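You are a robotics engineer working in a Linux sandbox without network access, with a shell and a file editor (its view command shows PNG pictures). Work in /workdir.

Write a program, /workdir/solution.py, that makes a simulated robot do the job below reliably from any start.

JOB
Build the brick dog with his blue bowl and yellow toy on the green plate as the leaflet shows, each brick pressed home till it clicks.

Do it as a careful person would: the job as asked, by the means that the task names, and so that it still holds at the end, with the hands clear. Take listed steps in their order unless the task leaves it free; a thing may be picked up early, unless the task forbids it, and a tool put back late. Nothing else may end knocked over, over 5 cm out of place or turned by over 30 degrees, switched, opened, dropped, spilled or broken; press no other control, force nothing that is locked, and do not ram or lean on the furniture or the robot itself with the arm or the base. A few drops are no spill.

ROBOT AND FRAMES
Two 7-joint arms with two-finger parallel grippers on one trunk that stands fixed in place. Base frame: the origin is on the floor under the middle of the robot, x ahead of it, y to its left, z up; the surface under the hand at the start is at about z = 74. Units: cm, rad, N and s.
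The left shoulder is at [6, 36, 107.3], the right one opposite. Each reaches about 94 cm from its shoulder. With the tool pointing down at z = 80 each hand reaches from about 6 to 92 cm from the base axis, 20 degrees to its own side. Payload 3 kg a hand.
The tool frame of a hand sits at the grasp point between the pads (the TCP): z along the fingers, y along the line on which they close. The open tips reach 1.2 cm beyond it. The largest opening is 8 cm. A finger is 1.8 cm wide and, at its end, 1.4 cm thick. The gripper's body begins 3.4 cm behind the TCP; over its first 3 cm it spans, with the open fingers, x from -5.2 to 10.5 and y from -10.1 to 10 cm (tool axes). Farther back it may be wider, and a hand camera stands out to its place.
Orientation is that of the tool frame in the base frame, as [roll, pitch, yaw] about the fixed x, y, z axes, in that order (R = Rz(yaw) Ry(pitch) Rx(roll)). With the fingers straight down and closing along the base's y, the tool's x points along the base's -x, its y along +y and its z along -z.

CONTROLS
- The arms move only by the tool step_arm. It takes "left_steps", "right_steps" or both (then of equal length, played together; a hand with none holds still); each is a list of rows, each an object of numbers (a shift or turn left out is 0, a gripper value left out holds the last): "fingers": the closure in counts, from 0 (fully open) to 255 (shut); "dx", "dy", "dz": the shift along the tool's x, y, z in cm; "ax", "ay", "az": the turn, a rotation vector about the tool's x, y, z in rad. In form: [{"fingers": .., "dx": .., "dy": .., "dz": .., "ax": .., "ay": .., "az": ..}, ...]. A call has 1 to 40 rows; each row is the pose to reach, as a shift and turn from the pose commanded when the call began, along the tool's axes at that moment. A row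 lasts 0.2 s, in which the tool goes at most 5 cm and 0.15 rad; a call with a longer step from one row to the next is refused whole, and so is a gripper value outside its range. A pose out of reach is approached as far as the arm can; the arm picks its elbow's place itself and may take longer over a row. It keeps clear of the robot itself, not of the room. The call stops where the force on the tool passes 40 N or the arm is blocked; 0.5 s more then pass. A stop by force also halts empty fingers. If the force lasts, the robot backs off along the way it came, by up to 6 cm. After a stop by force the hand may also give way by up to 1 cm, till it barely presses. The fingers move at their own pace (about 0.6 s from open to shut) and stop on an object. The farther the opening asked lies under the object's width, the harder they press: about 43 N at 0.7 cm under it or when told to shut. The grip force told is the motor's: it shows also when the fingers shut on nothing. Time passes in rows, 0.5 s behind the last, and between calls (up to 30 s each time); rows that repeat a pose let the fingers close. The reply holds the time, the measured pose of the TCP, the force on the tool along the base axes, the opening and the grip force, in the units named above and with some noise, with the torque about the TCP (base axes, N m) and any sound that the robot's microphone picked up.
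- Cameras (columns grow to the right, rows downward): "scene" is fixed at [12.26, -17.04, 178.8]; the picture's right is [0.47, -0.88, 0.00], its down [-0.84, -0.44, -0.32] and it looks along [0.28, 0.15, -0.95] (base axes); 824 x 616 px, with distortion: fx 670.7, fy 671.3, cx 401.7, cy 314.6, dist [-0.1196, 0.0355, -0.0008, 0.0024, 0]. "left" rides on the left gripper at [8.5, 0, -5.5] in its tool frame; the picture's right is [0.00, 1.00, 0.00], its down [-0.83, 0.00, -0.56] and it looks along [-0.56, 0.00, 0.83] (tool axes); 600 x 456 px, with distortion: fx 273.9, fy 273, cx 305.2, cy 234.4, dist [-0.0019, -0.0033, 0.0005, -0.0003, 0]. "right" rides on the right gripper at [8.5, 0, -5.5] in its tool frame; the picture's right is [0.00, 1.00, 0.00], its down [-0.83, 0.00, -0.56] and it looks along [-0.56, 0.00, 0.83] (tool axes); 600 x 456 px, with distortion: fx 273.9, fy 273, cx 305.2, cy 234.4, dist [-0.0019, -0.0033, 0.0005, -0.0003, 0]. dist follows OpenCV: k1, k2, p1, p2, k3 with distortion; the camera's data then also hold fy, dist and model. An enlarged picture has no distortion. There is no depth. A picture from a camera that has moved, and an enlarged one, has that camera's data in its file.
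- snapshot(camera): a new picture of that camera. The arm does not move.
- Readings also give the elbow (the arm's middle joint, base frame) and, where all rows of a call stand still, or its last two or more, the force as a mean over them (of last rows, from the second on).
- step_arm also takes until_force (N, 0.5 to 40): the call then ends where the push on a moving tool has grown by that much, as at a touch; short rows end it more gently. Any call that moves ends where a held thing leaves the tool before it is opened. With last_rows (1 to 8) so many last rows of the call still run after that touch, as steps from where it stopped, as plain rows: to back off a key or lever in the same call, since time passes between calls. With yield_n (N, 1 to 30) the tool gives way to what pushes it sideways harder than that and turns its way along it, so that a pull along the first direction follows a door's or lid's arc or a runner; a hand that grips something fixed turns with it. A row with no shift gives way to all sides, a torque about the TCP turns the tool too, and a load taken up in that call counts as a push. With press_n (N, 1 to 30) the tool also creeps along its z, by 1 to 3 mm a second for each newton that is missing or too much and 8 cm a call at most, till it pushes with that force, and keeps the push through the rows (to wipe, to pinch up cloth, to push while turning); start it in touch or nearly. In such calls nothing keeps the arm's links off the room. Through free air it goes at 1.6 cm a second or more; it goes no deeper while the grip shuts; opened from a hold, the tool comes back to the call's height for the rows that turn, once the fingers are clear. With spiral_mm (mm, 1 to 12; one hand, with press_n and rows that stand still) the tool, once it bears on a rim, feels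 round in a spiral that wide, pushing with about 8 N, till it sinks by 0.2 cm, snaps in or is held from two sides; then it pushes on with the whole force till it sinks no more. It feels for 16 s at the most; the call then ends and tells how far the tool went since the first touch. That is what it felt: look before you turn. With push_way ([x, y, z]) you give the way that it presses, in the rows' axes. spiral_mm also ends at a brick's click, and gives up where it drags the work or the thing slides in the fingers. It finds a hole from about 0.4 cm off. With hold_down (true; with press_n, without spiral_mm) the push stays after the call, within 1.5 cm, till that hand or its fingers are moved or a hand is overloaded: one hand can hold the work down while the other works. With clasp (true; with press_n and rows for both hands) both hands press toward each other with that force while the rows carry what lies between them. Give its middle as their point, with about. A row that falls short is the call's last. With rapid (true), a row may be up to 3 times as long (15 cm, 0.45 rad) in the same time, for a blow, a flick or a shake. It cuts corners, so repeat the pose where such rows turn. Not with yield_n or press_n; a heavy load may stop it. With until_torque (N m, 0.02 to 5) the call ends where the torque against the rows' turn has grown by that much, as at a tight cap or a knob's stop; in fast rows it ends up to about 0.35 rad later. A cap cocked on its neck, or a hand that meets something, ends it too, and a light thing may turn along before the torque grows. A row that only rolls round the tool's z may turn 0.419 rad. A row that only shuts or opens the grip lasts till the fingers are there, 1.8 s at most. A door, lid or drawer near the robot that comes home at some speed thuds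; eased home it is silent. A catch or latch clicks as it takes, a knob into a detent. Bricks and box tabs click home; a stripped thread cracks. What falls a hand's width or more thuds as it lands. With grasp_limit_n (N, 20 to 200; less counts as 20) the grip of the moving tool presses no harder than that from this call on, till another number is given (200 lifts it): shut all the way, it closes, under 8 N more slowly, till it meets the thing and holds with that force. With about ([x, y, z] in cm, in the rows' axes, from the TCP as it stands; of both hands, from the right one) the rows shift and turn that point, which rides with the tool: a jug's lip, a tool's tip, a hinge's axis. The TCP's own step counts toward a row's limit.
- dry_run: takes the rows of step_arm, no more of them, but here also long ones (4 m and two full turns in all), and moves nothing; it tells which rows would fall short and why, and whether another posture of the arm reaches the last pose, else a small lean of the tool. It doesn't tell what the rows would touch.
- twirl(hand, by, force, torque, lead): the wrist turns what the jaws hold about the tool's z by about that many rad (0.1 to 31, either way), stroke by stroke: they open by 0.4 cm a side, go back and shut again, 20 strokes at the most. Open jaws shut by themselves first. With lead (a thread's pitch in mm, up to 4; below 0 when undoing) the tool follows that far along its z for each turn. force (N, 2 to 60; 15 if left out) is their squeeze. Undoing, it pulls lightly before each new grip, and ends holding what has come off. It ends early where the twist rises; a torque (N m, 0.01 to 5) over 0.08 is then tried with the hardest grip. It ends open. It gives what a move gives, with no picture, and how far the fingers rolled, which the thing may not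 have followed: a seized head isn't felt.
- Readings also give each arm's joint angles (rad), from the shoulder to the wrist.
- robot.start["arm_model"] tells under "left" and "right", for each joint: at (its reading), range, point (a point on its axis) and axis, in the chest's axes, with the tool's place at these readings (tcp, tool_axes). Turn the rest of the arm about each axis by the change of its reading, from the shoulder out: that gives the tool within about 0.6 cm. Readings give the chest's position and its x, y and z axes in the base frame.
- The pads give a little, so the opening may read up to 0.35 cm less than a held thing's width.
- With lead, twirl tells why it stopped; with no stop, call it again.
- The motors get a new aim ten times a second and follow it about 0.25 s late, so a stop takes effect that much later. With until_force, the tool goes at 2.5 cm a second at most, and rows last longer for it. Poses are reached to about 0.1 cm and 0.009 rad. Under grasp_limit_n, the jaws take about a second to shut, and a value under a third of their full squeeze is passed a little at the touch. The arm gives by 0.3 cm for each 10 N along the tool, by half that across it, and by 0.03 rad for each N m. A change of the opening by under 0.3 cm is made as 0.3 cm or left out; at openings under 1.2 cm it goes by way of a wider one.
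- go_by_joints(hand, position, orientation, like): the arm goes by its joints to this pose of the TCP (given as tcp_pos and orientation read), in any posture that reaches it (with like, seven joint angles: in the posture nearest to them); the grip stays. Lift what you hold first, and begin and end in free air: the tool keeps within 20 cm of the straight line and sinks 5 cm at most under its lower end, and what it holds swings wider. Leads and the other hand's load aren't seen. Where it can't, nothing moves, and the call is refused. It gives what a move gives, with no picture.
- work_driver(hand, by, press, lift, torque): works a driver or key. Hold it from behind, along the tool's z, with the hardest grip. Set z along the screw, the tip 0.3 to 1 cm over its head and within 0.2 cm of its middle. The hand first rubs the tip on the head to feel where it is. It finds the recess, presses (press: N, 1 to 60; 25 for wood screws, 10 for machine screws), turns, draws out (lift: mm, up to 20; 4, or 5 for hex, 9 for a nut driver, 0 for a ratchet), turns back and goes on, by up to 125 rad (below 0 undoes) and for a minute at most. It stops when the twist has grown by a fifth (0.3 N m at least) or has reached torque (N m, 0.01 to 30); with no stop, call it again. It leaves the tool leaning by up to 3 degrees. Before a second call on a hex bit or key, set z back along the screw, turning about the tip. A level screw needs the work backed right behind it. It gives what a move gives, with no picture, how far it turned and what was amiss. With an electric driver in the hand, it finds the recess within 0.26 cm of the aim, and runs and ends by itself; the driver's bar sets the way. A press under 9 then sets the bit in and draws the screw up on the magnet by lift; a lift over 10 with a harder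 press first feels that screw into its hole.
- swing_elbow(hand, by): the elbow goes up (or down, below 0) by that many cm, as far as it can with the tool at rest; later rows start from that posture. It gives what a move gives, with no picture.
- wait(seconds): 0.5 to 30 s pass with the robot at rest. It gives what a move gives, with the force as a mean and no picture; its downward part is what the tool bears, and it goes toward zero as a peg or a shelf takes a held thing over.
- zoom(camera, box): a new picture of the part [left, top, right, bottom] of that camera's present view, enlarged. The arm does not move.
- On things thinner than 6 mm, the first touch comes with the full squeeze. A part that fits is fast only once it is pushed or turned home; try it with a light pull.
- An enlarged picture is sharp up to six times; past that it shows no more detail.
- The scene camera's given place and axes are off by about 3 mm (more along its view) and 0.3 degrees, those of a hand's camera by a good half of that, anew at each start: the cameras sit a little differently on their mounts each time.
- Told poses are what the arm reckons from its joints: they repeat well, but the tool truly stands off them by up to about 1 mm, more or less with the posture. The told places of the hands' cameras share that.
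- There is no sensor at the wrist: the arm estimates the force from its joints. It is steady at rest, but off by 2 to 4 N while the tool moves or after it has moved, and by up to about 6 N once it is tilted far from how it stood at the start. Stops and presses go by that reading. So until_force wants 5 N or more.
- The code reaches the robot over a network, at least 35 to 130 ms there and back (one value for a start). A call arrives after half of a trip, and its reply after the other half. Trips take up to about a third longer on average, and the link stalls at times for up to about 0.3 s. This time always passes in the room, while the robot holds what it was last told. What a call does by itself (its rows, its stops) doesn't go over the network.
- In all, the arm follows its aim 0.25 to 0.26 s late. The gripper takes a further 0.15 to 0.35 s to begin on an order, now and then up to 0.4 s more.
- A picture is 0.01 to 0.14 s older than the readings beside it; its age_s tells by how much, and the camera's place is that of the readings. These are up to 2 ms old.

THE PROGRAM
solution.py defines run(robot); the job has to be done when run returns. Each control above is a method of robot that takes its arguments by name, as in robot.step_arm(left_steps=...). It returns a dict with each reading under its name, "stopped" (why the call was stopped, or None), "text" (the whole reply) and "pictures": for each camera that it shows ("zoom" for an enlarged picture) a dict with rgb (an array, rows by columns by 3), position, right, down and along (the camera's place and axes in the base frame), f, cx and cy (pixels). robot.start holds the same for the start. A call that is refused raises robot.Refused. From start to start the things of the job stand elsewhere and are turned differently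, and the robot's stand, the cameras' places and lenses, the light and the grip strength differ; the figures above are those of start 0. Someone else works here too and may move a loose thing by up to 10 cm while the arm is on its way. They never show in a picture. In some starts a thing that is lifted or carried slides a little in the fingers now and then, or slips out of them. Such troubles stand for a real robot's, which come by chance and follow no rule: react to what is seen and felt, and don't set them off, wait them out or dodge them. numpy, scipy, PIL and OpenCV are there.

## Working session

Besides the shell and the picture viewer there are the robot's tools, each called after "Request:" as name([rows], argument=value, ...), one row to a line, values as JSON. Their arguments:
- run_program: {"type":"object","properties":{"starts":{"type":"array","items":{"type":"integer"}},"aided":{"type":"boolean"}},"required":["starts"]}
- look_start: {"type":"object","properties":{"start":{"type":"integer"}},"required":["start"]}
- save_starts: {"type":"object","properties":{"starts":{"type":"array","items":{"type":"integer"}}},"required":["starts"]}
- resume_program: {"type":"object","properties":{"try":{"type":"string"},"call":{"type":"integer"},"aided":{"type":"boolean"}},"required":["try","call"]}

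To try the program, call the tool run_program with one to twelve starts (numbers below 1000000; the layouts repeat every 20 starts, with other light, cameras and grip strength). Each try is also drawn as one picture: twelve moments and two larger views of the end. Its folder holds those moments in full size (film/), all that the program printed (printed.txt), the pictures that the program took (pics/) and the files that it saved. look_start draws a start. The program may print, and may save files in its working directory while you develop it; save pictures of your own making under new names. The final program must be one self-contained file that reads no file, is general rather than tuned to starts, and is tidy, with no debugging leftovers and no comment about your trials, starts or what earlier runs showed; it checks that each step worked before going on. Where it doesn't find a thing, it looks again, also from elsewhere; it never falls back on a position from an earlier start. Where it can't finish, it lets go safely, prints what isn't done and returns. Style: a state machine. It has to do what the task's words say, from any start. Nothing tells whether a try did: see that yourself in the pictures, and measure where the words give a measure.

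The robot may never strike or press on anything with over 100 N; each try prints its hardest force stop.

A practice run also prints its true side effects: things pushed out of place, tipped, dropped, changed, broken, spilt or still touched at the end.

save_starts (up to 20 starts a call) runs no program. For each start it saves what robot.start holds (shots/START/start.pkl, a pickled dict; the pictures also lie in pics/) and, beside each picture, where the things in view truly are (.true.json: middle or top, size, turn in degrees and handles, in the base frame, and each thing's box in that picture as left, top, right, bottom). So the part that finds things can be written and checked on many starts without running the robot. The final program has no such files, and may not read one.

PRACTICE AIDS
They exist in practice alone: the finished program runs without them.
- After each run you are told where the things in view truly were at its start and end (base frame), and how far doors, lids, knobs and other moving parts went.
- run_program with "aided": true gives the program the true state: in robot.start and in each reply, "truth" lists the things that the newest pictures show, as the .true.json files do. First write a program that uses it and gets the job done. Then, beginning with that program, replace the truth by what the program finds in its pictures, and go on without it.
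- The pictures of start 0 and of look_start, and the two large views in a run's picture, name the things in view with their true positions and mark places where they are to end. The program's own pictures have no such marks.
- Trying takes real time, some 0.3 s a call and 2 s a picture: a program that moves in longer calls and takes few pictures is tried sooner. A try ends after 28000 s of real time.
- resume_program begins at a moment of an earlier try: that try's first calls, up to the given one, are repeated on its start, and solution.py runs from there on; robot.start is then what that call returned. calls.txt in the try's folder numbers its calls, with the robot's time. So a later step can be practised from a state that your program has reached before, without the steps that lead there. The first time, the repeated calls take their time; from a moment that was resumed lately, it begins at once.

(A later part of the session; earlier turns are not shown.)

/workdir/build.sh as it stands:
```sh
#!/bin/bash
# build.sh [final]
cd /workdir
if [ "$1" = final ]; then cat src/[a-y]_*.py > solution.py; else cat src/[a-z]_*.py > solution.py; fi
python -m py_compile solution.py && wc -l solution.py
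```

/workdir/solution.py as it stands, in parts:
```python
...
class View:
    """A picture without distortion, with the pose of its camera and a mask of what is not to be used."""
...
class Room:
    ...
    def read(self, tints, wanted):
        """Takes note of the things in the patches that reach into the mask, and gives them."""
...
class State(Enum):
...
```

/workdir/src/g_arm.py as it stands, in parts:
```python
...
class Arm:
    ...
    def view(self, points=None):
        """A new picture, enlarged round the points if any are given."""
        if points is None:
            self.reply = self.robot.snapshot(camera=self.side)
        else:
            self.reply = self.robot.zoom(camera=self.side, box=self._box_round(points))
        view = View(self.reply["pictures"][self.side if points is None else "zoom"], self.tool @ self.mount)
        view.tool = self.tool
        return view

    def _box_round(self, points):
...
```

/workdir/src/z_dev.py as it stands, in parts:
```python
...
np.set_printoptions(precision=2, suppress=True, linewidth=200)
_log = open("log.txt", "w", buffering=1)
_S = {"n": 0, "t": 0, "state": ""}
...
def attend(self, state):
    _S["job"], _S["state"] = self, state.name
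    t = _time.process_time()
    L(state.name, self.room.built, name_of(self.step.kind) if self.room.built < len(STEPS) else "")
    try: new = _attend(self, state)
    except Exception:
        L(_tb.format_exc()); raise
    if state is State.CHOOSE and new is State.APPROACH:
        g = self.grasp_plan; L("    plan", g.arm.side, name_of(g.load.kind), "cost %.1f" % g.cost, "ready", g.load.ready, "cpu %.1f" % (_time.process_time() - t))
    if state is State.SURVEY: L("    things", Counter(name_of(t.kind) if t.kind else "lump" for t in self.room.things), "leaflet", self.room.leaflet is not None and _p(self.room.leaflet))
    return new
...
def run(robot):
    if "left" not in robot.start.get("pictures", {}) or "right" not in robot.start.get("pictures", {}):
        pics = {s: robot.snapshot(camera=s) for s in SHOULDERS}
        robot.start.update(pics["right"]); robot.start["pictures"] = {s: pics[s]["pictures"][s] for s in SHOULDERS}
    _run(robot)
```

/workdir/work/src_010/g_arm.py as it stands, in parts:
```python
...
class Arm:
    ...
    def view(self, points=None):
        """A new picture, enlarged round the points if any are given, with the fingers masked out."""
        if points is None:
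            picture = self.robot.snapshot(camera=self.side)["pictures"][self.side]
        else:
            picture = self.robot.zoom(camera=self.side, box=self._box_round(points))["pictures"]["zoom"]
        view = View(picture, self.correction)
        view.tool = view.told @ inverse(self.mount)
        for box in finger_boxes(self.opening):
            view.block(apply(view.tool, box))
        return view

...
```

Request:
run_program(starts=[0,1,2,3,4,7,12,17])

```text
start 0: the program crashed; ended at 6 s after 3 calls; force stops 0; side effects: none; picture: runs/011_start0/film.png
truly, at the start (base frame, cm): green base plate middle [41.6, -19.8, 74.5], turned 94.0 degrees; white two-by-two brick middle [30.9, -26.1, 75.2], turned 114.0 degrees; white two-by-two brick middle [56.5, 4.5, 75.2], turned -66.0 degrees; blue two-by-two brick middle [35.7, -35.5, 75.2], turned -54.0 degrees; yellow two-by-two brick middle [33.8, 7.5, 75.2], turned 35.0 degrees; brown two-by-eight building plate middle [30.3, -14.6, 74.5], turned -77.0 degrees; orange two-by-two building plate middle [46.5, 36.8, 74.5], turned -29.0 degrees; brown two-by-four brick middle [52.7, -41.0, 75.2], turned -22.0 degrees; white two-by-two brick middle [51.1, -16.7, 75.2], turned 38.0 degrees; brown two-by-two brick middle [51.8, 28.8, 75.2], turned -171.0 degrees; black two-by-two building plate middle [30.4, 38.4, 74.5], turned -2.0 degrees; red two-by-two building plate middle [69.3, -21.3, 74.5], turned -107.0 degrees; brown one-by-two brick middle [36.9, 15.8, 75.2], turned 15.0 degrees; beige two-by-three brick middle [55.3, 12.1, 75.2], turned 47.0 degrees; white one-by-two building plate middle [63.8, -30.5, 74.5], turned 99.0 degrees; black one-by-two building plate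 middle [56.4, 21.2, 74.5], turned 36.0 degrees
truly, at the end (base frame, cm): green base plate middle [41.6, -19.8, 74.5], turned 94.0 degrees; white two-by-two brick middle [30.9, -26.1, 75.2], turned 114.0 degrees; white two-by-two brick middle [56.5, 4.5, 75.2], turned -66.0 degrees; blue two-by-two brick middle [35.7, -35.5, 75.2], turned -54.0 degrees; yellow two-by-two brick middle [33.8, 7.5, 75.2], turned 35.0 degrees; brown two-by-eight building plate middle [30.3, -14.6, 74.5], turned -77.0 degrees; orange two-by-two building plate middle [46.5, 36.8, 74.5], turned -29.0 degrees; brown two-by-four brick middle [52.7, -41.0, 75.2], turned -22.0 degrees; white two-by-two brick middle [51.1, -16.7, 75.2], turned 38.0 degrees; brown two-by-two brick middle [51.8, 28.8, 75.2], turned -171.0 degrees; black two-by-two building plate middle [30.4, 38.4, 74.5], turned -2.0 degrees; red two-by-two building plate middle [69.3, -21.3, 74.5], turned -107.0 degrees; brown one-by-two brick middle [36.9, 15.8, 75.2], turned 15.0 degrees; beige two-by-three brick middle [55.3, 12.1, 75.2], turned 47.0 degrees; white one-by-two building plate middle [63.8, -30.5, 74.5], turned 99.0 degrees; black one-by-two building plate middle [56.4, 21.2, 74.5], turned 36.0 degrees
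Traceback (most recent call last):
  File "solution.py", line 1746, in run
    _run(robot)
    ~~~~^^^^^^^
  File "solution.py", line 1690, in run
    Job(robot).run()
    ~~~~~~~~~~~~~~^^
  File "solution.py", line 1270, in run
    state = self.attend(state)
  File "solution.py", line 1733, in attend
    try: new = _attend(self, state)
               ~~~~~~~^^^^^^^^^^^^^
  File "solution.py", line 1274, in attend
    return getattr(self, state.name.lower())()
           ~~~~~~~~~~~~~~~~~~~~~~~~~~~~~~~~~^^
  File "solution.py", line 1402, in survey
    all_tints.append(Tints(arm.block_hand(arm.view())))
                                          ~~~~~~~~^^
  File "solution.py", line 1703, in g
    r = f(*a, **k); after(r, *a, **k); return r
  File "solution.py", line 1078, in view
    view = View(self.reply["pictures"][self.side if points is None else "zoom"], self.tool @ self.mount)
                                                                                 ^^^^^^^^^
  File "solution.py", line 954, in tool
    turn = Rotation.from_euler("xyz", self.reply[f"{self.side}_orientation"]).as_rotvec()
                                      ~~~~~~~~~~^^^^^^^^^^^^^^^^^^^^^^^^^^^^
KeyError: 'left_orientation'

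start 1: the program crashed; ended at 7 s after 3 calls; force stops 0; side effects: none; picture: runs/011_start1/film.png
truly, at the start (base frame, cm): green base plate middle [41.7, -22.4, 74.5], turned -161.0 degrees; white two-by-two brick middle [57.0, -34.9, 75.2], turned -19.0 degrees; white two-by-two brick middle [57.0, -45.5, 75.2], turned -112.0 degrees; blue two-by-two brick middle [60.6, -19.3, 75.2], turned -25.0 degrees; yellow two-by-two brick middle [38.7, 7.7, 75.2], turned -64.0 degrees; brown two-by-eight building plate middle [68.1, -41.1, 74.5], turned -115.0 degrees; orange two-by-two building plate middle [56.4, -2.6, 74.5], turned -121.0 degrees; brown two-by-four brick middle [39.6, -52.9, 75.2], turned 131.0 degrees; white two-by-two brick middle [42.8, -39.8, 75.2], turned -97.0 degrees; brown two-by-two brick middle [45.4, -8.0, 75.2], turned -151.0 degrees; black two-by-two building plate middle [35.5, -9.4, 74.5], turned -112.0 degrees; red two-by-two building plate middle [44.6, -64.5, 74.5], turned 42.0 degrees; brown one-by-two brick middle [42.1, 14.1, 75.2], turned 147.0 degrees; beige two-by-three brick middle [64.7, 17.5, 75.2], turned -32.0 degrees; white one-by-two building plate middle [49.5, -47.9, 74.5], turned 5.0 degrees; black one-by-two building plate middle [58.6, 8.9, 74.5], turned -78.0 degrees
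truly, at the end (base frame, cm): green base plate middle [41.7, -22.4, 74.5], turned -161.0 degrees; white two-by-two brick middle [57.0, -34.9, 75.2], turned -19.0 degrees; white two-by-two brick middle [57.0, -45.5, 75.2], turned -112.0 degrees; blue two-by-two brick middle [60.6, -19.3, 75.2], turned -25.0 degrees; yellow two-by-two brick middle [38.7, 7.7, 75.2], turned -64.0 degrees; brown two-by-eight building plate middle [68.1, -41.1, 74.5], turned -115.0 degrees; orange two-by-two building plate middle [56.4, -2.6, 74.5], turned -121.0 degrees; brown two-by-four brick middle [39.6, -52.9, 75.2], turned 131.0 degrees; white two-by-two brick middle [42.8, -39.8, 75.2], turned -97.0 degrees; brown two-by-two brick middle [45.4, -8.0, 75.2], turned -151.0 degrees; black two-by-two building plate middle [35.5, -9.4, 74.5], turned -112.0 degrees; red two-by-two building plate middle [44.6, -64.5, 74.5], turned 42.0 degrees; brown one-by-two brick middle [42.1, 14.1, 75.2], turned 147.0 degrees; beige two-by-three brick middle [64.7, 17.5, 75.2], turned -32.0 degrees; white one-by-two building plate middle [49.5, -47.9, 74.5], turned 5.0 degrees; black one-by-two building plate middle [58.6, 8.9, 74.5], turned -78.0 degrees
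Traceback (most recent call last):
  File "solution.py", line 1746, in run
    _run(robot)
    ~~~~^^^^^^^
  File "solution.py", line 1690, in run
    Job(robot).run()
    ~~~~~~~~~~~~~~^^
  File "solution.py", line 1270, in run
    state = self.attend(state)
  File "solution.py", line 1733, in attend
    try: new = _attend(self, state)
               ~~~~~~~^^^^^^^^^^^^^
  File "solution.py", line 1274, in attend
    return getattr(self, state.name.lower())()
           ~~~~~~~~~~~~~~~~~~~~~~~~~~~~~~~~~^^
  File "solution.py", line 1402, in survey
    all_tints.append(Tints(arm.block_hand(arm.view())))
                                          ~~~~~~~~^^
  File "solution.py", line 1703, in g
    r = f(*a, **k); after(r, *a, **k); return r
  File "solution.py", line 1078, in view
    view = View(self.reply["pictures"][self.side if points is None else "zoom"], self.tool @ self.mount)
                                                                                 ^^^^^^^^^
  File "solution.py", line 954, in tool
    turn = Rotation.from_euler("xyz", self.reply[f"{self.side}_orientation"]).as_rotvec()
                                      ~~~~~~~~~~^^^^^^^^^^^^^^^^^^^^^^^^^^^^
KeyError: 'left_orientation'

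start 2: the program crashed; ended at 6 s after 3 calls; force stops 0; side effects: none; picture: runs/011_start2/film.png
truly, at the start (base frame, cm): green base plate middle [45.3, -21.6, 74.5], turned -140.0 degrees; white two-by-two brick middle [46.5, -45.4, 75.2], turned 20.0 degrees; white two-by-two brick middle [32.5, -47.6, 75.2], turned -110.0 degrees; blue two-by-two brick middle [32.5, -56.4, 75.2], turned 82.0 degrees; yellow two-by-two brick middle [60.9, -5.6, 75.2], turned -146.0 degrees; brown two-by-eight building plate middle [66.9, -43.8, 74.5], turned -19.0 degrees; orange two-by-two building plate middle [37.1, 3.0, 74.5], turned 38.0 degrees; brown two-by-four brick middle [60.4, -25.8, 75.2], turned 71.0 degrees; white two-by-two brick middle [31.3, -17.0, 75.2], turned 11.0 degrees; brown two-by-two brick middle [52.5, 0.0, 75.2], turned -138.0 degrees; black two-by-two building plate middle [46.0, 6.4, 74.5], turned -147.0 degrees; red two-by-two building plate middle [33.8, -41.9, 74.5], turned -16.0 degrees; white one-by-two building plate middle [54.6, -44.2, 74.5], turned -157.0 degrees; brown two-by-two brick middle [57.0, 8.1, 75.2], turned 147.0 degrees; black one-by-two brick middle [63.2, 1.2, 75.2], turned -155.0 degrees; leaflet middle [77.0, -13.7, 87.3], turned -91.0 degrees
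truly, at the end (base frame, cm): green base plate middle [45.3, -21.6, 74.5], turned -140.0 degrees; white two-by-two brick middle [46.5, -45.4, 75.2], turned 20.0 degrees; white two-by-two brick middle [32.5, -47.6, 75.2], turned -110.0 degrees; blue two-by-two brick middle [32.5, -56.4, 75.2], turned 82.0 degrees; yellow two-by-two brick middle [60.9, -5.6, 75.2], turned -146.0 degrees; brown two-by-eight building plate middle [66.9, -43.8, 74.5], turned -19.0 degrees; orange two-by-two building plate middle [37.1, 3.0, 74.5], turned 38.0 degrees; brown two-by-four brick middle [60.4, -25.8, 75.2], turned 71.0 degrees; white two-by-two brick middle [31.3, -17.0, 75.2], turned 11.0 degrees; brown two-by-two brick middle [52.5, 0.0, 75.2], turned -138.0 degrees; black two-by-two building plate middle [46.0, 6.4, 74.5], turned -147.0 degrees; red two-by-two building plate middle [33.8, -41.9, 74.5], turned -16.0 degrees; brown one-by-two brick middle [34.8, 23.6, 75.2], turned 57.0 degrees; beige two-by-three brick middle [38.8, 15.6, 75.2], turned 46.0 degrees; white one-by-two building plate middle [54.6, -44.2, 74.5], turned -157.0 degrees; black one-by-two building plate middle [39.6, 23.7, 74.5], turned 112.0 degrees
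Traceback (most recent call last):
  File "solution.py", line 1746, in run
    _run(robot)
    ~~~~^^^^^^^
  File "solution.py", line 1690, in run
    Job(robot).run()
    ~~~~~~~~~~~~~~^^
  File "solution.py", line 1270, in run
    state = self.attend(state)
  File "solution.py", line 1733, in attend
    try: new = _attend(self, state)
               ~~~~~~~^^^^^^^^^^^^^
  File "solution.py", line 1274, in attend
    return getattr(self, state.name.lower())()
           ~~~~~~~~~~~~~~~~~~~~~~~~~~~~~~~~~^^
  File "solution.py", line 1402, in survey
    all_tints.append(Tints(arm.block_hand(arm.view())))
                                          ~~~~~~~~^^
  File "solution.py", line 1703, in g
    r = f(*a, **k); after(r, *a, **k); return r
  File "solution.py", line 1078, in view
    view = View(self.reply["pictures"][self.side if points is None else "zoom"], self.tool @ self.mount)
                                                                                 ^^^^^^^^^
  File "solution.py", line 954, in tool
    turn = Rotation.from_euler("xyz", self.reply[f"{self.side}_orientation"]).as_rotvec()
                                      ~~~~~~~~~~^^^^^^^^^^^^^^^^^^^^^^^^^^^^
KeyError: 'left_orientation'

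start 3: the program crashed; ended at 6 s after 3 calls; force stops 0; side effects: none; picture: runs/011_start3/film.png
truly, at the start (base frame, cm): green base plate middle [46.5, -10.5, 74.5], turned -107.0 degrees; white two-by-two brick middle [61.4, -22.4, 75.2], turned 169.0 degrees; white two-by-two brick middle [42.2, -58.2, 75.2], turned 158.0 degrees; blue two-by-two brick middle [43.1, -38.9, 75.2], turned 113.0 degrees; yellow two-by-two brick middle [62.0, 17.5, 75.2], turned -173.0 degrees; brown two-by-eight building plate middle [43.4, -27.8, 74.5], turned -159.0 degrees; orange two-by-two building plate middle [43.6, 14.7, 74.5], turned 65.0 degrees; brown two-by-four brick middle [45.5, -49.0, 75.2], turned -170.0 degrees; white two-by-two brick middle [35.0, -4.4, 75.2], turned 159.0 degrees; brown two-by-two brick middle [33.1, 14.9, 75.2], turned 130.0 degrees; black two-by-two building plate middle [33.4, 7.0, 74.5], turned 34.0 degrees; red two-by-two building plate middle [72.1, -29.7, 74.5], turned 15.0 degrees; brown one-by-two brick middle [57.4, 3.0, 75.2], turned 35.0 degrees; beige two-by-three brick middle [52.0, 13.2, 75.2], turned -10.0 degrees; white one-by-two building plate middle [63.1, -31.4, 74.5], turned 151.0 degrees; black one-by-two building plate middle [39.4, 19.7, 74.5], turned -23.0 degrees
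truly, at the end (base frame, cm): green base plate middle [46.5, -10.5, 74.5], turned -107.0 degrees; white two-by-two brick middle [61.4, -22.4, 75.2], turned 169.0 degrees; white two-by-two brick middle [42.2, -58.2, 75.2], turned 158.0 degrees; blue two-by-two brick middle [43.1, -38.9, 75.2], turned 113.0 degrees; yellow two-by-two brick middle [62.0, 17.5, 75.2], turned -173.0 degrees; brown two-by-eight building plate middle [43.4, -27.8, 74.5], turned -159.0 degrees; orange two-by-two building plate middle [43.6, 14.7, 74.5], turned 65.0 degrees; brown two-by-four brick middle [45.5, -49.0, 75.2], turned -170.0 degrees; brown two-by-two brick middle [33.1, 14.9, 75.2], turned 130.0 degrees; red two-by-two building plate middle [72.1, -29.7, 74.5], turned 15.0 degrees; brown one-by-two brick middle [57.4, 3.0, 75.2], turned 35.0 degrees; beige two-by-three brick middle [52.0, 13.2, 75.2], turned -10.0 degrees; white one-by-two building plate middle [63.1, -31.4, 74.5], turned 151.0 degrees; black one-by-two building plate middle [39.4, 19.7, 74.5], turned -23.0 degrees; brown two-by-two brick middle [56.9, 30.7, 75.2], turned 32.0 degrees; black one-by-two brick middle [45.7, 5.6, 75.2], turned -162.0 degrees
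Traceback (most recent call last):
  File "solution.py", line 1746, in run
    _run(robot)
    ~~~~^^^^^^^
  File "solution.py", line 1690, in run
    Job(robot).run()
    ~~~~~~~~~~~~~~^^
  File "solution.py", line 1270, in run
    state = self.attend(state)
  File "solution.py", line 1733, in attend
    try: new = _attend(self, state)
               ~~~~~~~^^^^^^^^^^^^^
  File "solution.py", line 1274, in attend
    return getattr(self, state.name.lower())()
           ~~~~~~~~~~~~~~~~~~~~~~~~~~~~~~~~~^^
  File "solution.py", line 1402, in survey
    all_tints.append(Tints(arm.block_hand(arm.view())))
                                          ~~~~~~~~^^
  File "solution.py", line 1703, in g
    r = f(*a, **k); after(r, *a, **k); return r
  File "solution.py", line 1078, in view
    view = View(self.reply["pictures"][self.side if points is None else "zoom"], self.tool @ self.mount)
                                                                                 ^^^^^^^^^
  File "solution.py", line 954, in tool
    turn = Rotation.from_euler("xyz", self.reply[f"{self.side}_orientation"]).as_rotvec()
                                      ~~~~~~~~~~^^^^^^^^^^^^^^^^^^^^^^^^^^^^
KeyError: 'left_orientation'

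start 4: the program crashed; ended at 6 s after 3 calls; force stops 0; side effects: none; picture: runs/011_start4/film.png
truly, at the start (base frame, cm): green base plate middle [55.9, 2.9, 74.5], turned 87.0 degrees; white two-by-two brick middle [64.6, -23.7, 75.2], turned 33.0 degrees; white two-by-two brick middle [45.4, -4.3, 75.2], turned 23.0 degrees; blue two-by-two brick middle [56.6, -17.8, 75.2], turned -37.0 degrees; yellow two-by-two brick middle [70.1, 2.1, 75.2], turned 134.0 degrees; brown two-by-eight building plate middle [48.5, -31.1, 74.5], turned 95.0 degrees; orange two-by-two building plate middle [37.3, 16.6, 74.5], turned 118.0 degrees; brown two-by-four brick middle [38.8, -26.6, 75.2], turned -16.0 degrees; white two-by-two brick middle [57.4, -45.9, 75.2], turned 1.0 degrees; brown two-by-two brick middle [60.7, 35.2, 75.2], turned -151.0 degrees; black two-by-two building plate middle [45.5, 10.8, 74.5], turned 67.0 degrees; red two-by-two building plate middle [55.3, -39.8, 74.5], turned -69.0 degrees; brown one-by-two brick middle [43.5, 34.6, 75.2], turned -25.0 degrees; beige two-by-three brick middle [52.0, 28.4, 75.2], turned 70.0 degrees; white one-by-two building plate middle [49.0, -13.2, 74.5], turned -10.0 degrees; black one-by-two building plate middle [46.0, 41.1, 74.5], turned 76.0 degrees
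truly, at the end (base frame, cm): green base plate middle [55.9, 2.9, 74.5], turned 87.0 degrees; white two-by-two brick middle [64.6, -23.7, 75.2], turned 33.0 degrees; white two-by-two brick middle [45.4, -4.3, 75.2], turned 23.0 degrees; blue two-by-two brick middle [56.6, -17.8, 75.2], turned -37.0 degrees; yellow two-by-two brick middle [70.1, 2.1, 75.2], turned 134.0 degrees; brown two-by-eight building plate middle [48.5, -31.1, 74.5], turned 95.0 degrees; orange two-by-two building plate middle [37.3, 16.6, 74.5], turned 118.0 degrees; brown two-by-four brick middle [38.8, -26.6, 75.2], turned -16.0 degrees; white two-by-two brick middle [57.4, -45.9, 75.2], turned 1.0 degrees; brown two-by-two brick middle [60.7, 35.2, 75.2], turned -151.0 degrees; black two-by-two building plate middle [45.5, 10.8, 74.5], turned 67.0 degrees; red two-by-two building plate middle [55.3, -39.8, 74.5], turned -69.0 degrees; brown one-by-two brick middle [43.5, 34.6, 75.2], turned -25.0 degrees; beige two-by-three brick middle [52.0, 28.4, 75.2], turned 70.0 degrees; white one-by-two building plate middle [49.0, -13.2, 74.5], turned -10.0 degrees; black one-by-two building plate middle [46.0, 41.1, 74.5], turned 76.0 degrees
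Traceback (most recent call last):
  File "solution.py", line 1746, in run
    _run(robot)
    ~~~~^^^^^^^
  File "solution.py", line 1690, in run
    Job(robot).run()
    ~~~~~~~~~~~~~~^^
  File "solution.py", line 1270, in run
    state = self.attend(state)
  File "solution.py", line 1733, in attend
    try: new = _attend(self, state)
               ~~~~~~~^^^^^^^^^^^^^
  File "solution.py", line 1274, in attend
    return getattr(self, state.name.lower())()
           ~~~~~~~~~~~~~~~~~~~~~~~~~~~~~~~~~^^
  File "solution.py", line 1402, in survey
    all_tints.append(Tints(arm.block_hand(arm.view())))
                                          ~~~~~~~~^^
  File "solution.py", line 1703, in g
    r = f(*a, **k); after(r, *a, **k); return r
  File "solution.py", line 1078, in view
    view = View(self.reply["pictures"][self.side if points is None else "zoom"], self.tool @ self.mount)
                                                                                 ^^^^^^^^^
  File "solution.py", line 954, in tool
    turn = Rotation.from_euler("xyz", self.reply[f"{self.side}_orientation"]).as_rotvec()
                                      ~~~~~~~~~~^^^^^^^^^^^^^^^^^^^^^^^^^^^^
KeyError: 'left_orientation'

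start 7: the program crashed; ended at 6 s after 3 calls; force stops 0; side effects: none; picture: runs/011_start7/film.png
truly, at the start (base frame, cm): green base plate middle [57.2, -7.6, 74.5], turned 6.0 degrees; white two-by-two brick middle [59.5, -28.7, 75.2], turned -163.0 degrees; white two-by-two brick middle [53.9, -40.4, 75.2], turned 153.0 degrees; blue two-by-two brick middle [76.0, -29.0, 75.2], turned -78.0 degrees; yellow two-by-two brick middle [67.2, -22.7, 75.2], turned -5.0 degrees; brown two-by-eight building plate middle [61.3, -54.5, 74.5], turned 161.0 degrees; orange two-by-two building plate middle [68.6, -17.2, 74.5], turned -128.0 degrees; brown two-by-four brick middle [49.1, -34.3, 75.2], turned -165.0 degrees; white two-by-two brick middle [47.0, -18.7, 75.2], turned -14.0 degrees; brown two-by-two brick middle [53.5, 19.9, 75.2], turned 15.0 degrees; black two-by-two building plate middle [70.2, 24.7, 74.5], turned 11.0 degrees; red two-by-two building plate middle [44.2, -46.8, 74.5], turned -76.0 degrees; brown one-by-two brick middle [55.8, 30.9, 75.2], turned -165.0 degrees; beige two-by-three brick middle [66.6, 2.9, 75.2], turned 56.0 degrees; white one-by-two building plate middle [60.0, -17.1, 74.5], turned -175.0 degrees; black one-by-two building plate middle [43.9, 6.9, 74.5], turned 89.0 degrees
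truly, at the end (base frame, cm): green base plate middle [57.2, -7.6, 74.5], turned 6.0 degrees; white two-by-two brick middle [59.5, -28.7, 75.2], turned -163.0 degrees; white two-by-two brick middle [53.9, -40.4, 75.2], turned 153.0 degrees; yellow two-by-two brick middle [67.2, -22.7, 75.2], turned -5.0 degrees; brown two-by-eight building plate middle [61.3, -54.5, 74.5], turned 161.0 degrees; orange two-by-two building plate middle [68.6, -17.2, 74.5], turned -128.0 degrees; brown two-by-four brick middle [49.1, -34.3, 75.2], turned -165.0 degrees; white two-by-two brick middle [47.0, -18.7, 75.2], turned -14.0 degrees; brown two-by-two brick middle [53.5, 19.9, 75.2], turned 15.0 degrees; black two-by-two building plate middle [70.2, 24.7, 74.5], turned 11.0 degrees; red two-by-two building plate middle [44.2, -46.8, 74.5], turned -76.0 degrees; brown one-by-two brick middle [55.8, 30.9, 75.2], turned -165.0 degrees; beige two-by-three brick middle [66.6, 2.9, 75.2], turned 56.0 degrees; white one-by-two building plate middle [60.0, -17.1, 74.5], turned -175.0 degrees; black one-by-two building plate middle [43.9, 6.9, 74.5], turned 89.0 degrees; brown two-by-two brick middle [48.0, 7.4, 75.2], turned -179.0 degrees
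Traceback (most recent call last):
  File "solution.py", line 1746, in run
    _run(robot)
    ~~~~^^^^^^^
  File "solution.py", line 1690, in run
    Job(robot).run()
    ~~~~~~~~~~~~~~^^
  File "solution.py", line 1270, in run
    state = self.attend(state)
  File "solution.py", line 1733, in attend
    try: new = _attend(self, state)
               ~~~~~~~^^^^^^^^^^^^^
  File "solution.py", line 1274, in attend
    return getattr(self, state.name.lower())()
           ~~~~~~~~~~~~~~~~~~~~~~~~~~~~~~~~~^^
  File "solution.py", line 1402, in survey
    all_tints.append(Tints(arm.block_hand(arm.view())))
                                          ~~~~~~~~^^
  File "solution.py", line 1703, in g
    r = f(*a, **k); after(r, *a, **k); return r
  File "solution.py", line 1078, in view
    view = View(self.reply["pictures"][self.side if points is None else "zoom"], self.tool @ self.mount)
                                                                                 ^^^^^^^^^
  File "solution.py", line 954, in tool
    turn = Rotation.from_euler("xyz", self.reply[f"{self.side}_orientation"]).as_rotvec()
                                      ~~~~~~~~~~^^^^^^^^^^^^^^^^^^^^^^^^^^^^
KeyError: 'left_orientation'

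start 12: the program crashed; ended at 6 s after 3 calls; force stops 0; side effects: none; picture: runs/011_start12/film.png
truly, at the start (base frame, cm): green base plate middle [63.0, -24.3, 74.5], turned 170.0 degrees; white two-by-two brick middle [45.4, -26.0, 75.2], turned -83.0 degrees; white two-by-two brick middle [65.0, -34.4, 75.2], turned 170.0 degrees; blue two-by-two brick middle [56.5, -36.4, 75.2], turned -119.0 degrees; yellow two-by-two brick middle [46.7, 20.9, 75.2], turned 101.0 degrees; brown two-by-eight building plate middle [41.0, -38.4, 74.5], turned 33.0 degrees; orange two-by-two building plate middle [56.5, 4.7, 74.5], turned 140.0 degrees; brown two-by-four brick middle [47.4, -58.6, 75.2], turned -92.0 degrees; white two-by-two brick middle [38.3, -14.1, 75.2], turned -153.0 degrees; brown two-by-two brick middle [66.2, -10.6, 75.2], turned -34.0 degrees; black two-by-two building plate middle [50.6, 1.3, 74.5], turned 153.0 degrees; red two-by-two building plate middle [71.8, -52.8, 74.5], turned 178.0 degrees; brown one-by-two brick middle [57.5, -3.2, 75.2], turned -125.0 degrees; beige two-by-three brick middle [40.2, 9.6, 75.2], turned -163.0 degrees; white one-by-two building plate middle [45.4, -11.4, 74.5], turned -113.0 degrees; black one-by-two building plate middle [60.9, 15.6, 74.5], turned -123.0 degrees
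truly, at the end (base frame, cm): green base plate middle [63.0, -24.3, 74.5], turned 170.0 degrees; white two-by-two brick middle [45.4, -26.0, 75.2], turned -83.0 degrees; white two-by-two brick middle [65.0, -34.4, 75.2], turned 170.0 degrees; blue two-by-two brick middle [56.5, -36.4, 75.2], turned -119.0 degrees; yellow two-by-two brick middle [46.7, 20.9, 75.2], turned 101.0 degrees; brown two-by-eight building plate middle [41.0, -38.4, 74.5], turned 33.0 degrees; orange two-by-two building plate middle [56.5, 4.7, 74.5], turned 140.0 degrees; brown two-by-four brick middle [47.4, -58.6, 75.2], turned -92.0 degrees; white two-by-two brick middle [38.3, -14.1, 75.2], turned -153.0 degrees; brown two-by-two brick middle [66.2, -10.6, 75.2], turned -34.0 degrees; black two-by-two building plate middle [50.6, 1.3, 74.5], turned 153.0 degrees; red two-by-two building plate middle [71.8, -52.8, 74.5], turned 178.0 degrees; brown one-by-two brick middle [57.5, -3.2, 75.2], turned -125.0 degrees; beige two-by-three brick middle [40.2, 9.6, 75.2], turned -163.0 degrees; white one-by-two building plate middle [45.4, -11.4, 74.5], turned -113.0 degrees; black one-by-two building plate middle [60.9, 15.6, 74.5], turned -123.0 degrees
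Traceback (most recent call last):
  File "solution.py", line 1746, in run
    _run(robot)
    ~~~~^^^^^^^
  File "solution.py", line 1690, in run
    Job(robot).run()
    ~~~~~~~~~~~~~~^^
  File "solution.py", line 1270, in run
    state = self.attend(state)
  File "solution.py", line 1733, in attend
    try: new = _attend(self, state)
               ~~~~~~~^^^^^^^^^^^^^
  File "solution.py", line 1274, in attend
    return getattr(self, state.name.lower())()
           ~~~~~~~~~~~~~~~~~~~~~~~~~~~~~~~~~^^
  File "solution.py", line 1402, in survey
    all_tints.append(Tints(arm.block_hand(arm.view())))
                                          ~~~~~~~~^^
  File "solution.py", line 1703, in g
    r = f(*a, **k); after(r, *a, **k); return r
  File "solution.py", line 1078, in view
    view = View(self.reply["pictures"][self.side if points is None else "zoom"], self.tool @ self.mount)
                                                                                 ^^^^^^^^^
  File "solution.py", line 954, in tool
    turn = Rotation.from_euler("xyz", self.reply[f"{self.side}_orientation"]).as_rotvec()
                                      ~~~~~~~~~~^^^^^^^^^^^^^^^^^^^^^^^^^^^^
KeyError: 'left_orientation'

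start 17: the program crashed; ended at 6 s after 3 calls; force stops 0; side effects: none; picture: runs/011_start17/film.png
truly, at the start (base frame, cm): green base plate middle [41.4, -17.4, 74.5], turned -3.0 degrees; white two-by-two brick middle [39.1, -2.1, 75.2], turned -134.0 degrees; white two-by-two brick middle [27.9, -26.7, 75.2], turned -127.0 degrees; blue two-by-two brick middle [31.2, -39.4, 75.2], turned 41.0 degrees; yellow two-by-two brick middle [37.2, 34.6, 75.2], turned 34.0 degrees; brown two-by-eight building plate middle [44.1, -40.3, 74.5], turned 52.0 degrees; orange two-by-two building plate middle [55.6, 1.6, 74.5], turned 14.0 degrees; brown two-by-four brick middle [49.6, -1.7, 75.2], turned -99.0 degrees; white two-by-two brick middle [29.4, -0.7, 75.2], turned -145.0 degrees; brown two-by-two brick middle [48.0, 8.0, 75.2], turned 121.0 degrees; black two-by-two building plate middle [27.4, -7.7, 74.5], turned 163.0 degrees; red two-by-two building plate middle [49.4, -27.4, 74.5], turned -32.0 degrees; brown one-by-two brick middle [32.7, 4.8, 75.2], turned 134.0 degrees; beige two-by-three brick middle [46.3, 23.5, 75.2], turned -17.0 degrees; white one-by-two building plate middle [41.2, -29.0, 74.5], turned 64.0 degrees; black one-by-two building plate middle [44.2, 14.9, 74.5], turned 55.0 degrees
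truly, at the end (base frame, cm): green base plate middle [41.4, -17.4, 74.5], turned -3.0 degrees; white two-by-two brick middle [27.9, -26.7, 75.2], turned -127.0 degrees; blue two-by-two brick middle [31.2, -39.4, 75.2], turned 41.0 degrees; yellow two-by-two brick middle [37.2, 34.6, 75.2], turned 34.0 degrees; brown two-by-eight building plate middle [44.1, -40.3, 74.5], turned 52.0 degrees; orange two-by-two building plate middle [55.6, 1.6, 74.5], turned 14.0 degrees; brown two-by-four brick middle [49.6, -1.7, 75.2], turned -99.0 degrees; brown two-by-two brick middle [48.0, 8.0, 75.2], turned 121.0 degrees; red two-by-two building plate middle [49.4, -27.4, 74.5], turned -32.0 degrees; beige two-by-three brick middle [46.3, 23.5, 75.2], turned -17.0 degrees; white one-by-two building plate middle [41.2, -29.0, 74.5], turned 64.0 degrees; black one-by-two building plate middle [44.2, 14.9, 74.5], turned 55.0 degrees; brown two-by-two brick middle [59.2, 26.3, 75.2], turned 23.0 degrees; black one-by-two brick middle [39.2, 8.0, 75.2], turned -50.0 degrees
Traceback (most recent call last):
  File "solution.py", line 1746, in run
    _run(robot)
    ~~~~^^^^^^^
  File "solution.py", line 1690, in run
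    Job(robot).run()
    ~~~~~~~~~~~~~~^^
  File "solution.py", line 1270, in run
    state = self.attend(state)
  File "solution.py", line 1733, in attend
    try: new = _attend(self, state)
               ~~~~~~~^^^^^^^^^^^^^
  File "solution.py", line 1274, in attend
    return getattr(self, state.name.lower())()
           ~~~~~~~~~~~~~~~~~~~~~~~~~~~~~~~~~^^
  File "solution.py", line 1402, in survey
    all_tints.append(Tints(arm.block_hand(arm.view())))
                                          ~~~~~~~~^^
  File "solution.py", line 1703, in g
    r = f(*a, **k); after(r, *a, **k); return r
  File "solution.py", line 1078, in view
    view = View(self.reply["pictures"][self.side if points is None else "zoom"], self.tool @ self.mount)
                                                                                 ^^^^^^^^^
  File "solution.py", line 954, in tool
    turn = Rotation.from_euler("xyz", self.reply[f"{self.side}_orientation"]).as_rotvec()
                                      ~~~~~~~~~~^^^^^^^^^^^^^^^^^^^^^^^^^^^^
KeyError: 'left_orientation'
```

```bash
cd /workdir && python - <<'E'
def sub(f,a,b):
    s=open(f).read(); assert s.count(a)==1,(f,a,s.count(a)); open(f,'w').write(s.replace(a,b))
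f='src/g_arm.py'
sub(f,'''            self.reply = self.robot.snapshot(camera=self.side)
        else:
            self.reply = self.robot.zoom(camera=self.side, box=self._box_round(points))
        view = View(self.reply["pictures"][self.side if points is None else "zoom"], self.tool @ self.mount)
''','''            picture = self.robot.snapshot(camera=self.side)["pictures"][self.side]
        else:
            picture = self.robot.zoom(camera=self.side, box=self._box_round(points))["pictures"]["zoom"]
        view = View(picture, self.tool @ self.mount)
''')
f='src/z_dev.py'
sub(f,'''robot.start.update(pics["right"]); robot.start["pictures"] =''','''robot.start["pictures"] =''')
sub(f,'''    _S["job"], _S["state"] = self, state.name
''','''    _S["job"], _S["state"] = self, state.name
    if self.room.built >= STOP_AT: return State.DONE
''')
sub(f,'_log = open','STOP_AT = 99\n_log = open')
E
./build.sh && sed -i 's/^STOP_AT = 99/STOP_AT = 2/' solution.py
```

```text
1748 solution.py
```

Request:
run_program(starts=[4])

```text
start 4: the program ran to its end; ended at 85 s after 88 calls; force stops 0; side effects: none; picture: runs/012_start4/film.png
truly, at the start (base frame, cm): green base plate middle [55.9, 2.9, 74.5], turned 87.0 degrees; white two-by-two brick middle [64.6, -23.7, 75.2], turned 33.0 degrees; white two-by-two brick middle [45.4, -4.3, 75.2], turned 23.0 degrees; blue two-by-two brick middle [56.6, -17.8, 75.2], turned -37.0 degrees; yellow two-by-two brick middle [70.1, 2.1, 75.2], turned 134.0 degrees; brown two-by-eight building plate middle [48.5, -31.1, 74.5], turned 95.0 degrees; orange two-by-two building plate middle [37.3, 16.6, 74.5], turned 118.0 degrees; brown two-by-four brick middle [38.8, -26.6, 75.2], turned -16.0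 degrees; white two-by-two brick middle [57.4, -45.9, 75.2], turned 1.0 degrees; brown two-by-two brick middle [60.7, 35.2, 75.2], turned -151.0 degrees; black two-by-two building plate middle [45.5, 10.8, 74.5], turned 67.0 degrees; red two-by-two building plate middle [55.3, -39.8, 74.5], turned -69.0 degrees; brown one-by-two brick middle [43.5, 34.6, 75.2], turned -25.0 degrees; beige two-by-three brick middle [52.0, 28.4, 75.2], turned 70.0 degrees; white one-by-two building plate middle [49.0, -13.2, 74.5], turned -10.0 degrees; black one-by-two building plate middle [46.0, 41.1, 74.5], turned 76.0 degrees
truly, at the end (base frame, cm): green base plate middle [55.9, 2.7, 74.5], turned 87.0 degrees; white two-by-two brick middle [55.7, -0.5, 75.8], turned 87.0 degrees; white two-by-two brick middle [56.3, 9.1, 75.8], turned -3.0 degrees; blue two-by-two brick middle [56.6, -17.8, 75.2], turned -37.0 degrees; yellow two-by-two brick middle [70.1, 2.1, 75.2], turned 134.0 degrees; brown two-by-eight building plate middle [48.5, -31.1, 74.5], turned 95.0 degrees; orange two-by-two building plate middle [37.3, 16.6, 74.5], turned 118.0 degrees; brown two-by-four brick middle [38.8, -26.6, 75.2], turned -16.0 degrees; white two-by-two brick middle [57.4, -45.9, 75.2], turned 1.0 degrees; brown two-by-two brick middle [60.7, 35.2, 75.2], turned -151.0 degrees; black two-by-two building plate middle [45.5, 10.8, 74.5], turned 67.0 degrees; red two-by-two building plate middle [55.3, -39.8, 74.5], turned -69.0 degrees; brown one-by-two brick middle [43.5, 34.6, 75.2], turned -25.0 degrees; beige two-by-three brick middle [52.0, 28.4, 75.2], turned 70.0 degrees; white one-by-two building plate middle [49.0, -13.2, 74.5], turned -10.0 degrees; black one-by-two building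 plate middle [46.0, 41.1, 74.5], turned 76.0 degrees
1 of 17: the white 2x2 brick is home.
2 of 17: the white 2x2 brick is home.
```

```bash
cd /workdir; grep -v "pic v" runs/012_start4/log.txt | tail -n +30 | cut -c1-170 | tail -75
```

```text
  35.0     l 7 rows -> [45.34 -4.51 75.85] h-67 err mm[0.2 0.3 0. ] mrad[-4  0  2] F [2.4, 0.0, 2.0] o 4.8    until
  36.7     l 1 rows -> [45.35 -4.5  75.85] h-67 err mm[0.1 0.2 0. ] mrad[-3  0  1] F [2.4, -0.1, 1.6] o 3.1    
  38.1     l 4 rows -> [45.34 -4.51 79.85] h-67 err mm[0.2 0.1 0.1] mrad[2 2 2] F [1.8, -2.0, 0.2] o 3.1    
  38.1     load mm[ 0.2 -1.2 -0.7] mrad[ 0 -1  1] sup 0.91 in hand [-0.02 -0.12  1.92]
  38.1     mount [ 8.57  0.05 -5.44] [-467. -470. 1520.]
  38.1 CARRY 0 white 2x2 brick
  40.0     l 6 rows -> [56.49  9.24 82.42] h-93 err mm[ 0.4 -0.2  0. ] mrad[-1  1 -5] F [1.0, -0.7, -1.4] o 3.1    
  40.0     model [55.83 2.79 73.94 y-93.4] mm[ 0.7 -2.3  0.9] mrad[ 1 -3 -1] sup 0.85
  40.0     model [55.83 2.79 73.94 y86.6] mm[-3.4  0.8 -0.6] mrad[-1  1 -4] sup 0.85
  40.0     found ('[55.83 2.79 73.94 y-93.4]', 'agree 0.98 area 98')
  40.0     mount [ 8.57  0.05 -5.48] [-467. -470. 1520.]
  40.0 ALIGN 0 white 2x2 brick
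  40.0     load mm[-0.1  0.   0.1] mrad[0 1 0] sup 0.89 in hand [-0.01 -0.05  1.87]
  40.0     mount [ 8.57  0.08 -5.48] [-467. -470. 1520.]
  41.8     l 4 rows -> [56.23  9.18 79.58] h-93 err mm[ 0.3 -0.   0. ] mrad[ 3 -2  1] F [0.9, 0.5, 0.7] o 3.1    
  43.3     l 5 rows -> [56.23  9.18 77.58] h-93 err mm[-0.7  0.4  0.6] mrad[ 3 -2  1] F [1.6, -1.1, 0.7] o 3.1    until
  43.3     load mm[-0.1 -0.   0.1] mrad[0 0 0] sup 0.89 in hand [ 0.   -0.03  1.87]
  43.3     mount [ 8.57  0.09 -5.48] [-467. -470. 1520.]
  43.3     model [55.90 2.76 73.96 y-93.4] mm[ 0.2  0.7 -0.1] mrad[ 0 -1  0] sup 0.86
  43.3 PRESS 0 white 2x2 brick
  45.0     l 4 rows -> [56.29  9.15 77.16] h-93 err mm[-0.2 -0.5 -0.2] mrad[ 3 -1  1] F [1.9, -1.2, 1.1] o 3.1    
  46.7     l 6 rows -> [56.29  9.15 76.36] h-93 err mm[-0.3  0.5 -4.1] mrad[-1 -1  1] F [0.7, 0.3, 8.6] o 3.1    
  47.7     l 2 rows -> [56.29  9.15 76.18] h-93 err mm[-0.3  0.5 -5.5] mrad[-1 -1  3] F [-0.4, 0.8, 11.4] o 3.1    
  48.7     l 2 rows -> [56.29  9.15 76.7 ] h-93 err mm[-0.  -0.4 -0.2] mrad[ 0 -1  1] F [1.7, -0.5, 1.0] o 3.1    
  48.7 RESEAT 0 white 2x2 brick
  48.7     load mm[-0. -0.  0.] mrad[0 0 0] sup 0.91 in hand [ 0.   -0.02  1.87]
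  48.7     mount [ 8.57  0.1  -5.48] [-467. -470. 1520.]
  48.7     model [55.85 2.76 73.97 y-93.5] mm[ 0.  -0.5  0.1] mrad[ 0  0 -2] sup 0.87
  50.3     l 4 rows -> [56.29  9.15 77.2 ] h-93 err mm[-0.3  0.2 -0.1] mrad[ 3 -1  1] F [1.0, -0.1, -1.8] o 3.1    
  50.3 PRESS 0 white 2x2 brick
  51.5     l 3 rows -> [56.23  8.94 77.  ] h-94 err mm[ 0.4  0.3 -0.3] mrad[ 3  0 -1] F [1.7, -0.2, -1.2] o 3.1    
  53.2     l 6 rows -> [56.23  8.94 76.2 ] h-94 err mm[ 0.1  0.7 -4.8] mrad[-1 -3 -1] F [0.3, 1.0, 9.4] o 3.1    
  54.2     l 2 rows -> [56.23  8.94 76.09] h-94 err mm[ 0.3  0.9 -3.7] mrad[-1 -3 -1] F [0.8, 0.4, 8.7] o 3.1 click   
  55.2     l 2 rows -> [56.23  8.94 76.43] h-94 err mm[ 0.5  0.4 -0.3] mrad[ 2 -3 -1] F [2.6, -0.3, 3.0] o 3.1    
  56.3     l 1 rows -> [56.23  8.94 76.43] h-94 err mm[ 0.6 -0.1  0.1] mrad[ 2 -3 -1] F [1.3, 0.1, 0.2] o 4.1    
  57.7     l 4 rows -> [56.23  8.97 83.43] h-94 err mm[-0.1 -0.2 -0.2] mrad[-1 -2  0] F [1.4, -0.6, -0.4] o 4.1    
  57.7 VERIFY 0 white 2x2 brick
  57.7     model [55.87 2.59 73.93 y-93.5] mm[ 1.7  0.4 -0.4] mrad[1 3 0] sup 0.77
  57.7     found ('[55.87 2.59 73.93 y-93.5]', 'agree 0.96 area 159')
  57.7 CHOOSE 1 white 2x2 brick
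  57.7     plan right white 2x2 brick cost 0.3 ready True cpu 0.0
  57.7 APPROACH 1 white 2x2 brick
  61.5     l 15 rows -> [ 36.  54. 108.] h-0 err mm[ 0.9 -0.5 -0.3] mrad[-2  0 -1] F [1.1, -0.7, 0.7] o 4.1    
  64.9     r 14 rows -> [ 64.47 -23.54  82.85] h33 err mm[-0.1 -0.5  0.4] mrad[0 2 3] F [-0.1, 1.2, -1.1] o 4.8    
  64.9     + white 2x2 brick [64.48 -23.86 74.16 y33.2] 0.97  
  64.9 GRASP 1 white 2x2 brick
  66.7     r 3 rows -> [ 64.48 -23.86  78.85] h33 err mm[-0.7 -0.7 -0.4] mrad[ 0  2 -3] F [0.3, 0.3, -1.2] o 4.8    
  68.6     r 7 rows -> [ 64.48 -23.86  75.85] h33 err mm[-0.   0.3  0. ] mrad[-2  2 -3] F [1.1, 0.0, -0.4] o 4.8    until
  70.3     r 1 rows -> [ 64.48 -23.85  75.85] h33 err mm[ 0.1  0.2 -0.1] mrad[-1  2 -2] F [1.1, 0.2, -0.4] o 3.1    
  71.7     r 4 rows -> [ 64.48 -23.86  79.85] h33 err mm[ 0.3 -0.2  0.3] mrad[-2  2 -3] F [0.7, 0.3, -0.8] o 3.1    
  71.7     load mm[-0.1 -0.2  2. ] mrad[ 0 -1 -1] sup 0.88 in hand [ 0.01 -0.02  1.65]
  71.7     mount [ 8.47 -0.01 -5.48] [-467. -470. 1522.]
  71.7 CARRY 1 white 2x2 brick
  74.0     r 8 rows -> [55.66 -0.6  82.21] h87 err mm[-0.2 -0.8  0.2] mrad[ 1 -6  8] F [0.2, 0.8, -0.7] o 3.1    
  74.0     model [55.94 2.52 74.16 y-93.6] mm[0.6 0.7 2.3] mrad[ 0 -4 -2] sup 0.84
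  74.0     found ('[55.94 2.52 74.16 y-93.6]', 'agree 0.97 area 145')
  74.0     mount [ 8.48 -0.01 -5.39] [-468. -470. 1521.]
  74.0 ALIGN 1 white 2x2 brick
  74.0     load mm[0. 0. 0.] mrad[ 0 -1  0] sup 0.92 in hand [ 0.02 -0.01  1.73]
  74.0     mount [ 8.48 -0.   -5.39] [-468. -470. 1521.]
  75.7     r 4 rows -> [55.74 -0.64 79.55] h86 err mm[ 0.1  0.  -0.2] mrad[ 0 -1 -3] F [0.6, 1.0, -0.3] o 3.1    
  77.3     r 5 rows -> [55.74 -0.64 77.55] h86 err mm[-0.1  0.1 -0.2] mrad[ 0 -1 -3] F [1.0, 0.4, -0.1] o 3.1    until
  77.3     load mm[-0.1  0.   0.1] mrad[ 0 -1  0] sup 0.91 in hand [ 0.03 -0.01  1.72]
  77.3     mount [ 8.48 -0.   -5.39] [-468. -470. 1521.]
  77.3     model [55.93 2.55 74.12 y-93.5] mm[-0.2 -0.1  0.4] mrad[1 2 2] sup 0.87
  77.3 PRESS 1 white 2x2 brick
  78.8     r 3 rows -> [55.74 -0.61 77.18] h87 err mm[ 0.4 -0.3 -0.4] mrad[-1 -1 -1] F [0.8, 0.2, -0.3] o 3.1    
  80.5     r 6 rows -> [55.74 -0.61 76.38] h87 err mm[-0.1 -0.5 -4. ] mrad[-1 -1 -1] F [-1.3, -1.4, 8.2] o 3.1    
  81.5     r 2 rows -> [55.74 -0.61 76.19] h87 err mm[-0.5 -0.5 -3.4] mrad[ 0 -1  1] F [0.5, -1.8, 7.7] o 3.1 click   
  82.5     r 2 rows -> [55.74 -0.61 76.5 ] h87 err mm[0.1 0.2 0.1] mrad[-1 -1 -1] F [0.0, 0.2, 0.7] o 3.1    
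  83.6     r 1 rows -> [55.74 -0.61 76.5 ] h87 err mm[0.1 0.2 0.1] mrad[-1 -1 -1] F [0.3, 0.3, 0.3] o 4.1    
  85.0     r 4 rows -> [55.73 -0.62 83.5 ] h87 err mm[-0.2  0.4 -0.2] mrad[-1 -1 -1] F [-0.3, -0.1, -0.8] o 4.1    
  85.0 VERIFY 1 white 2x2 brick
  85.0     model [55.92 2.54 74.08 y-93.6] mm[ 0.1 -0.2 -0.3] mrad[-1 -3 -1] sup 0.81
  85.0     found ('[55.92 2.54 74.08 y-93.6]', 'agree 0.98 area 185')
```

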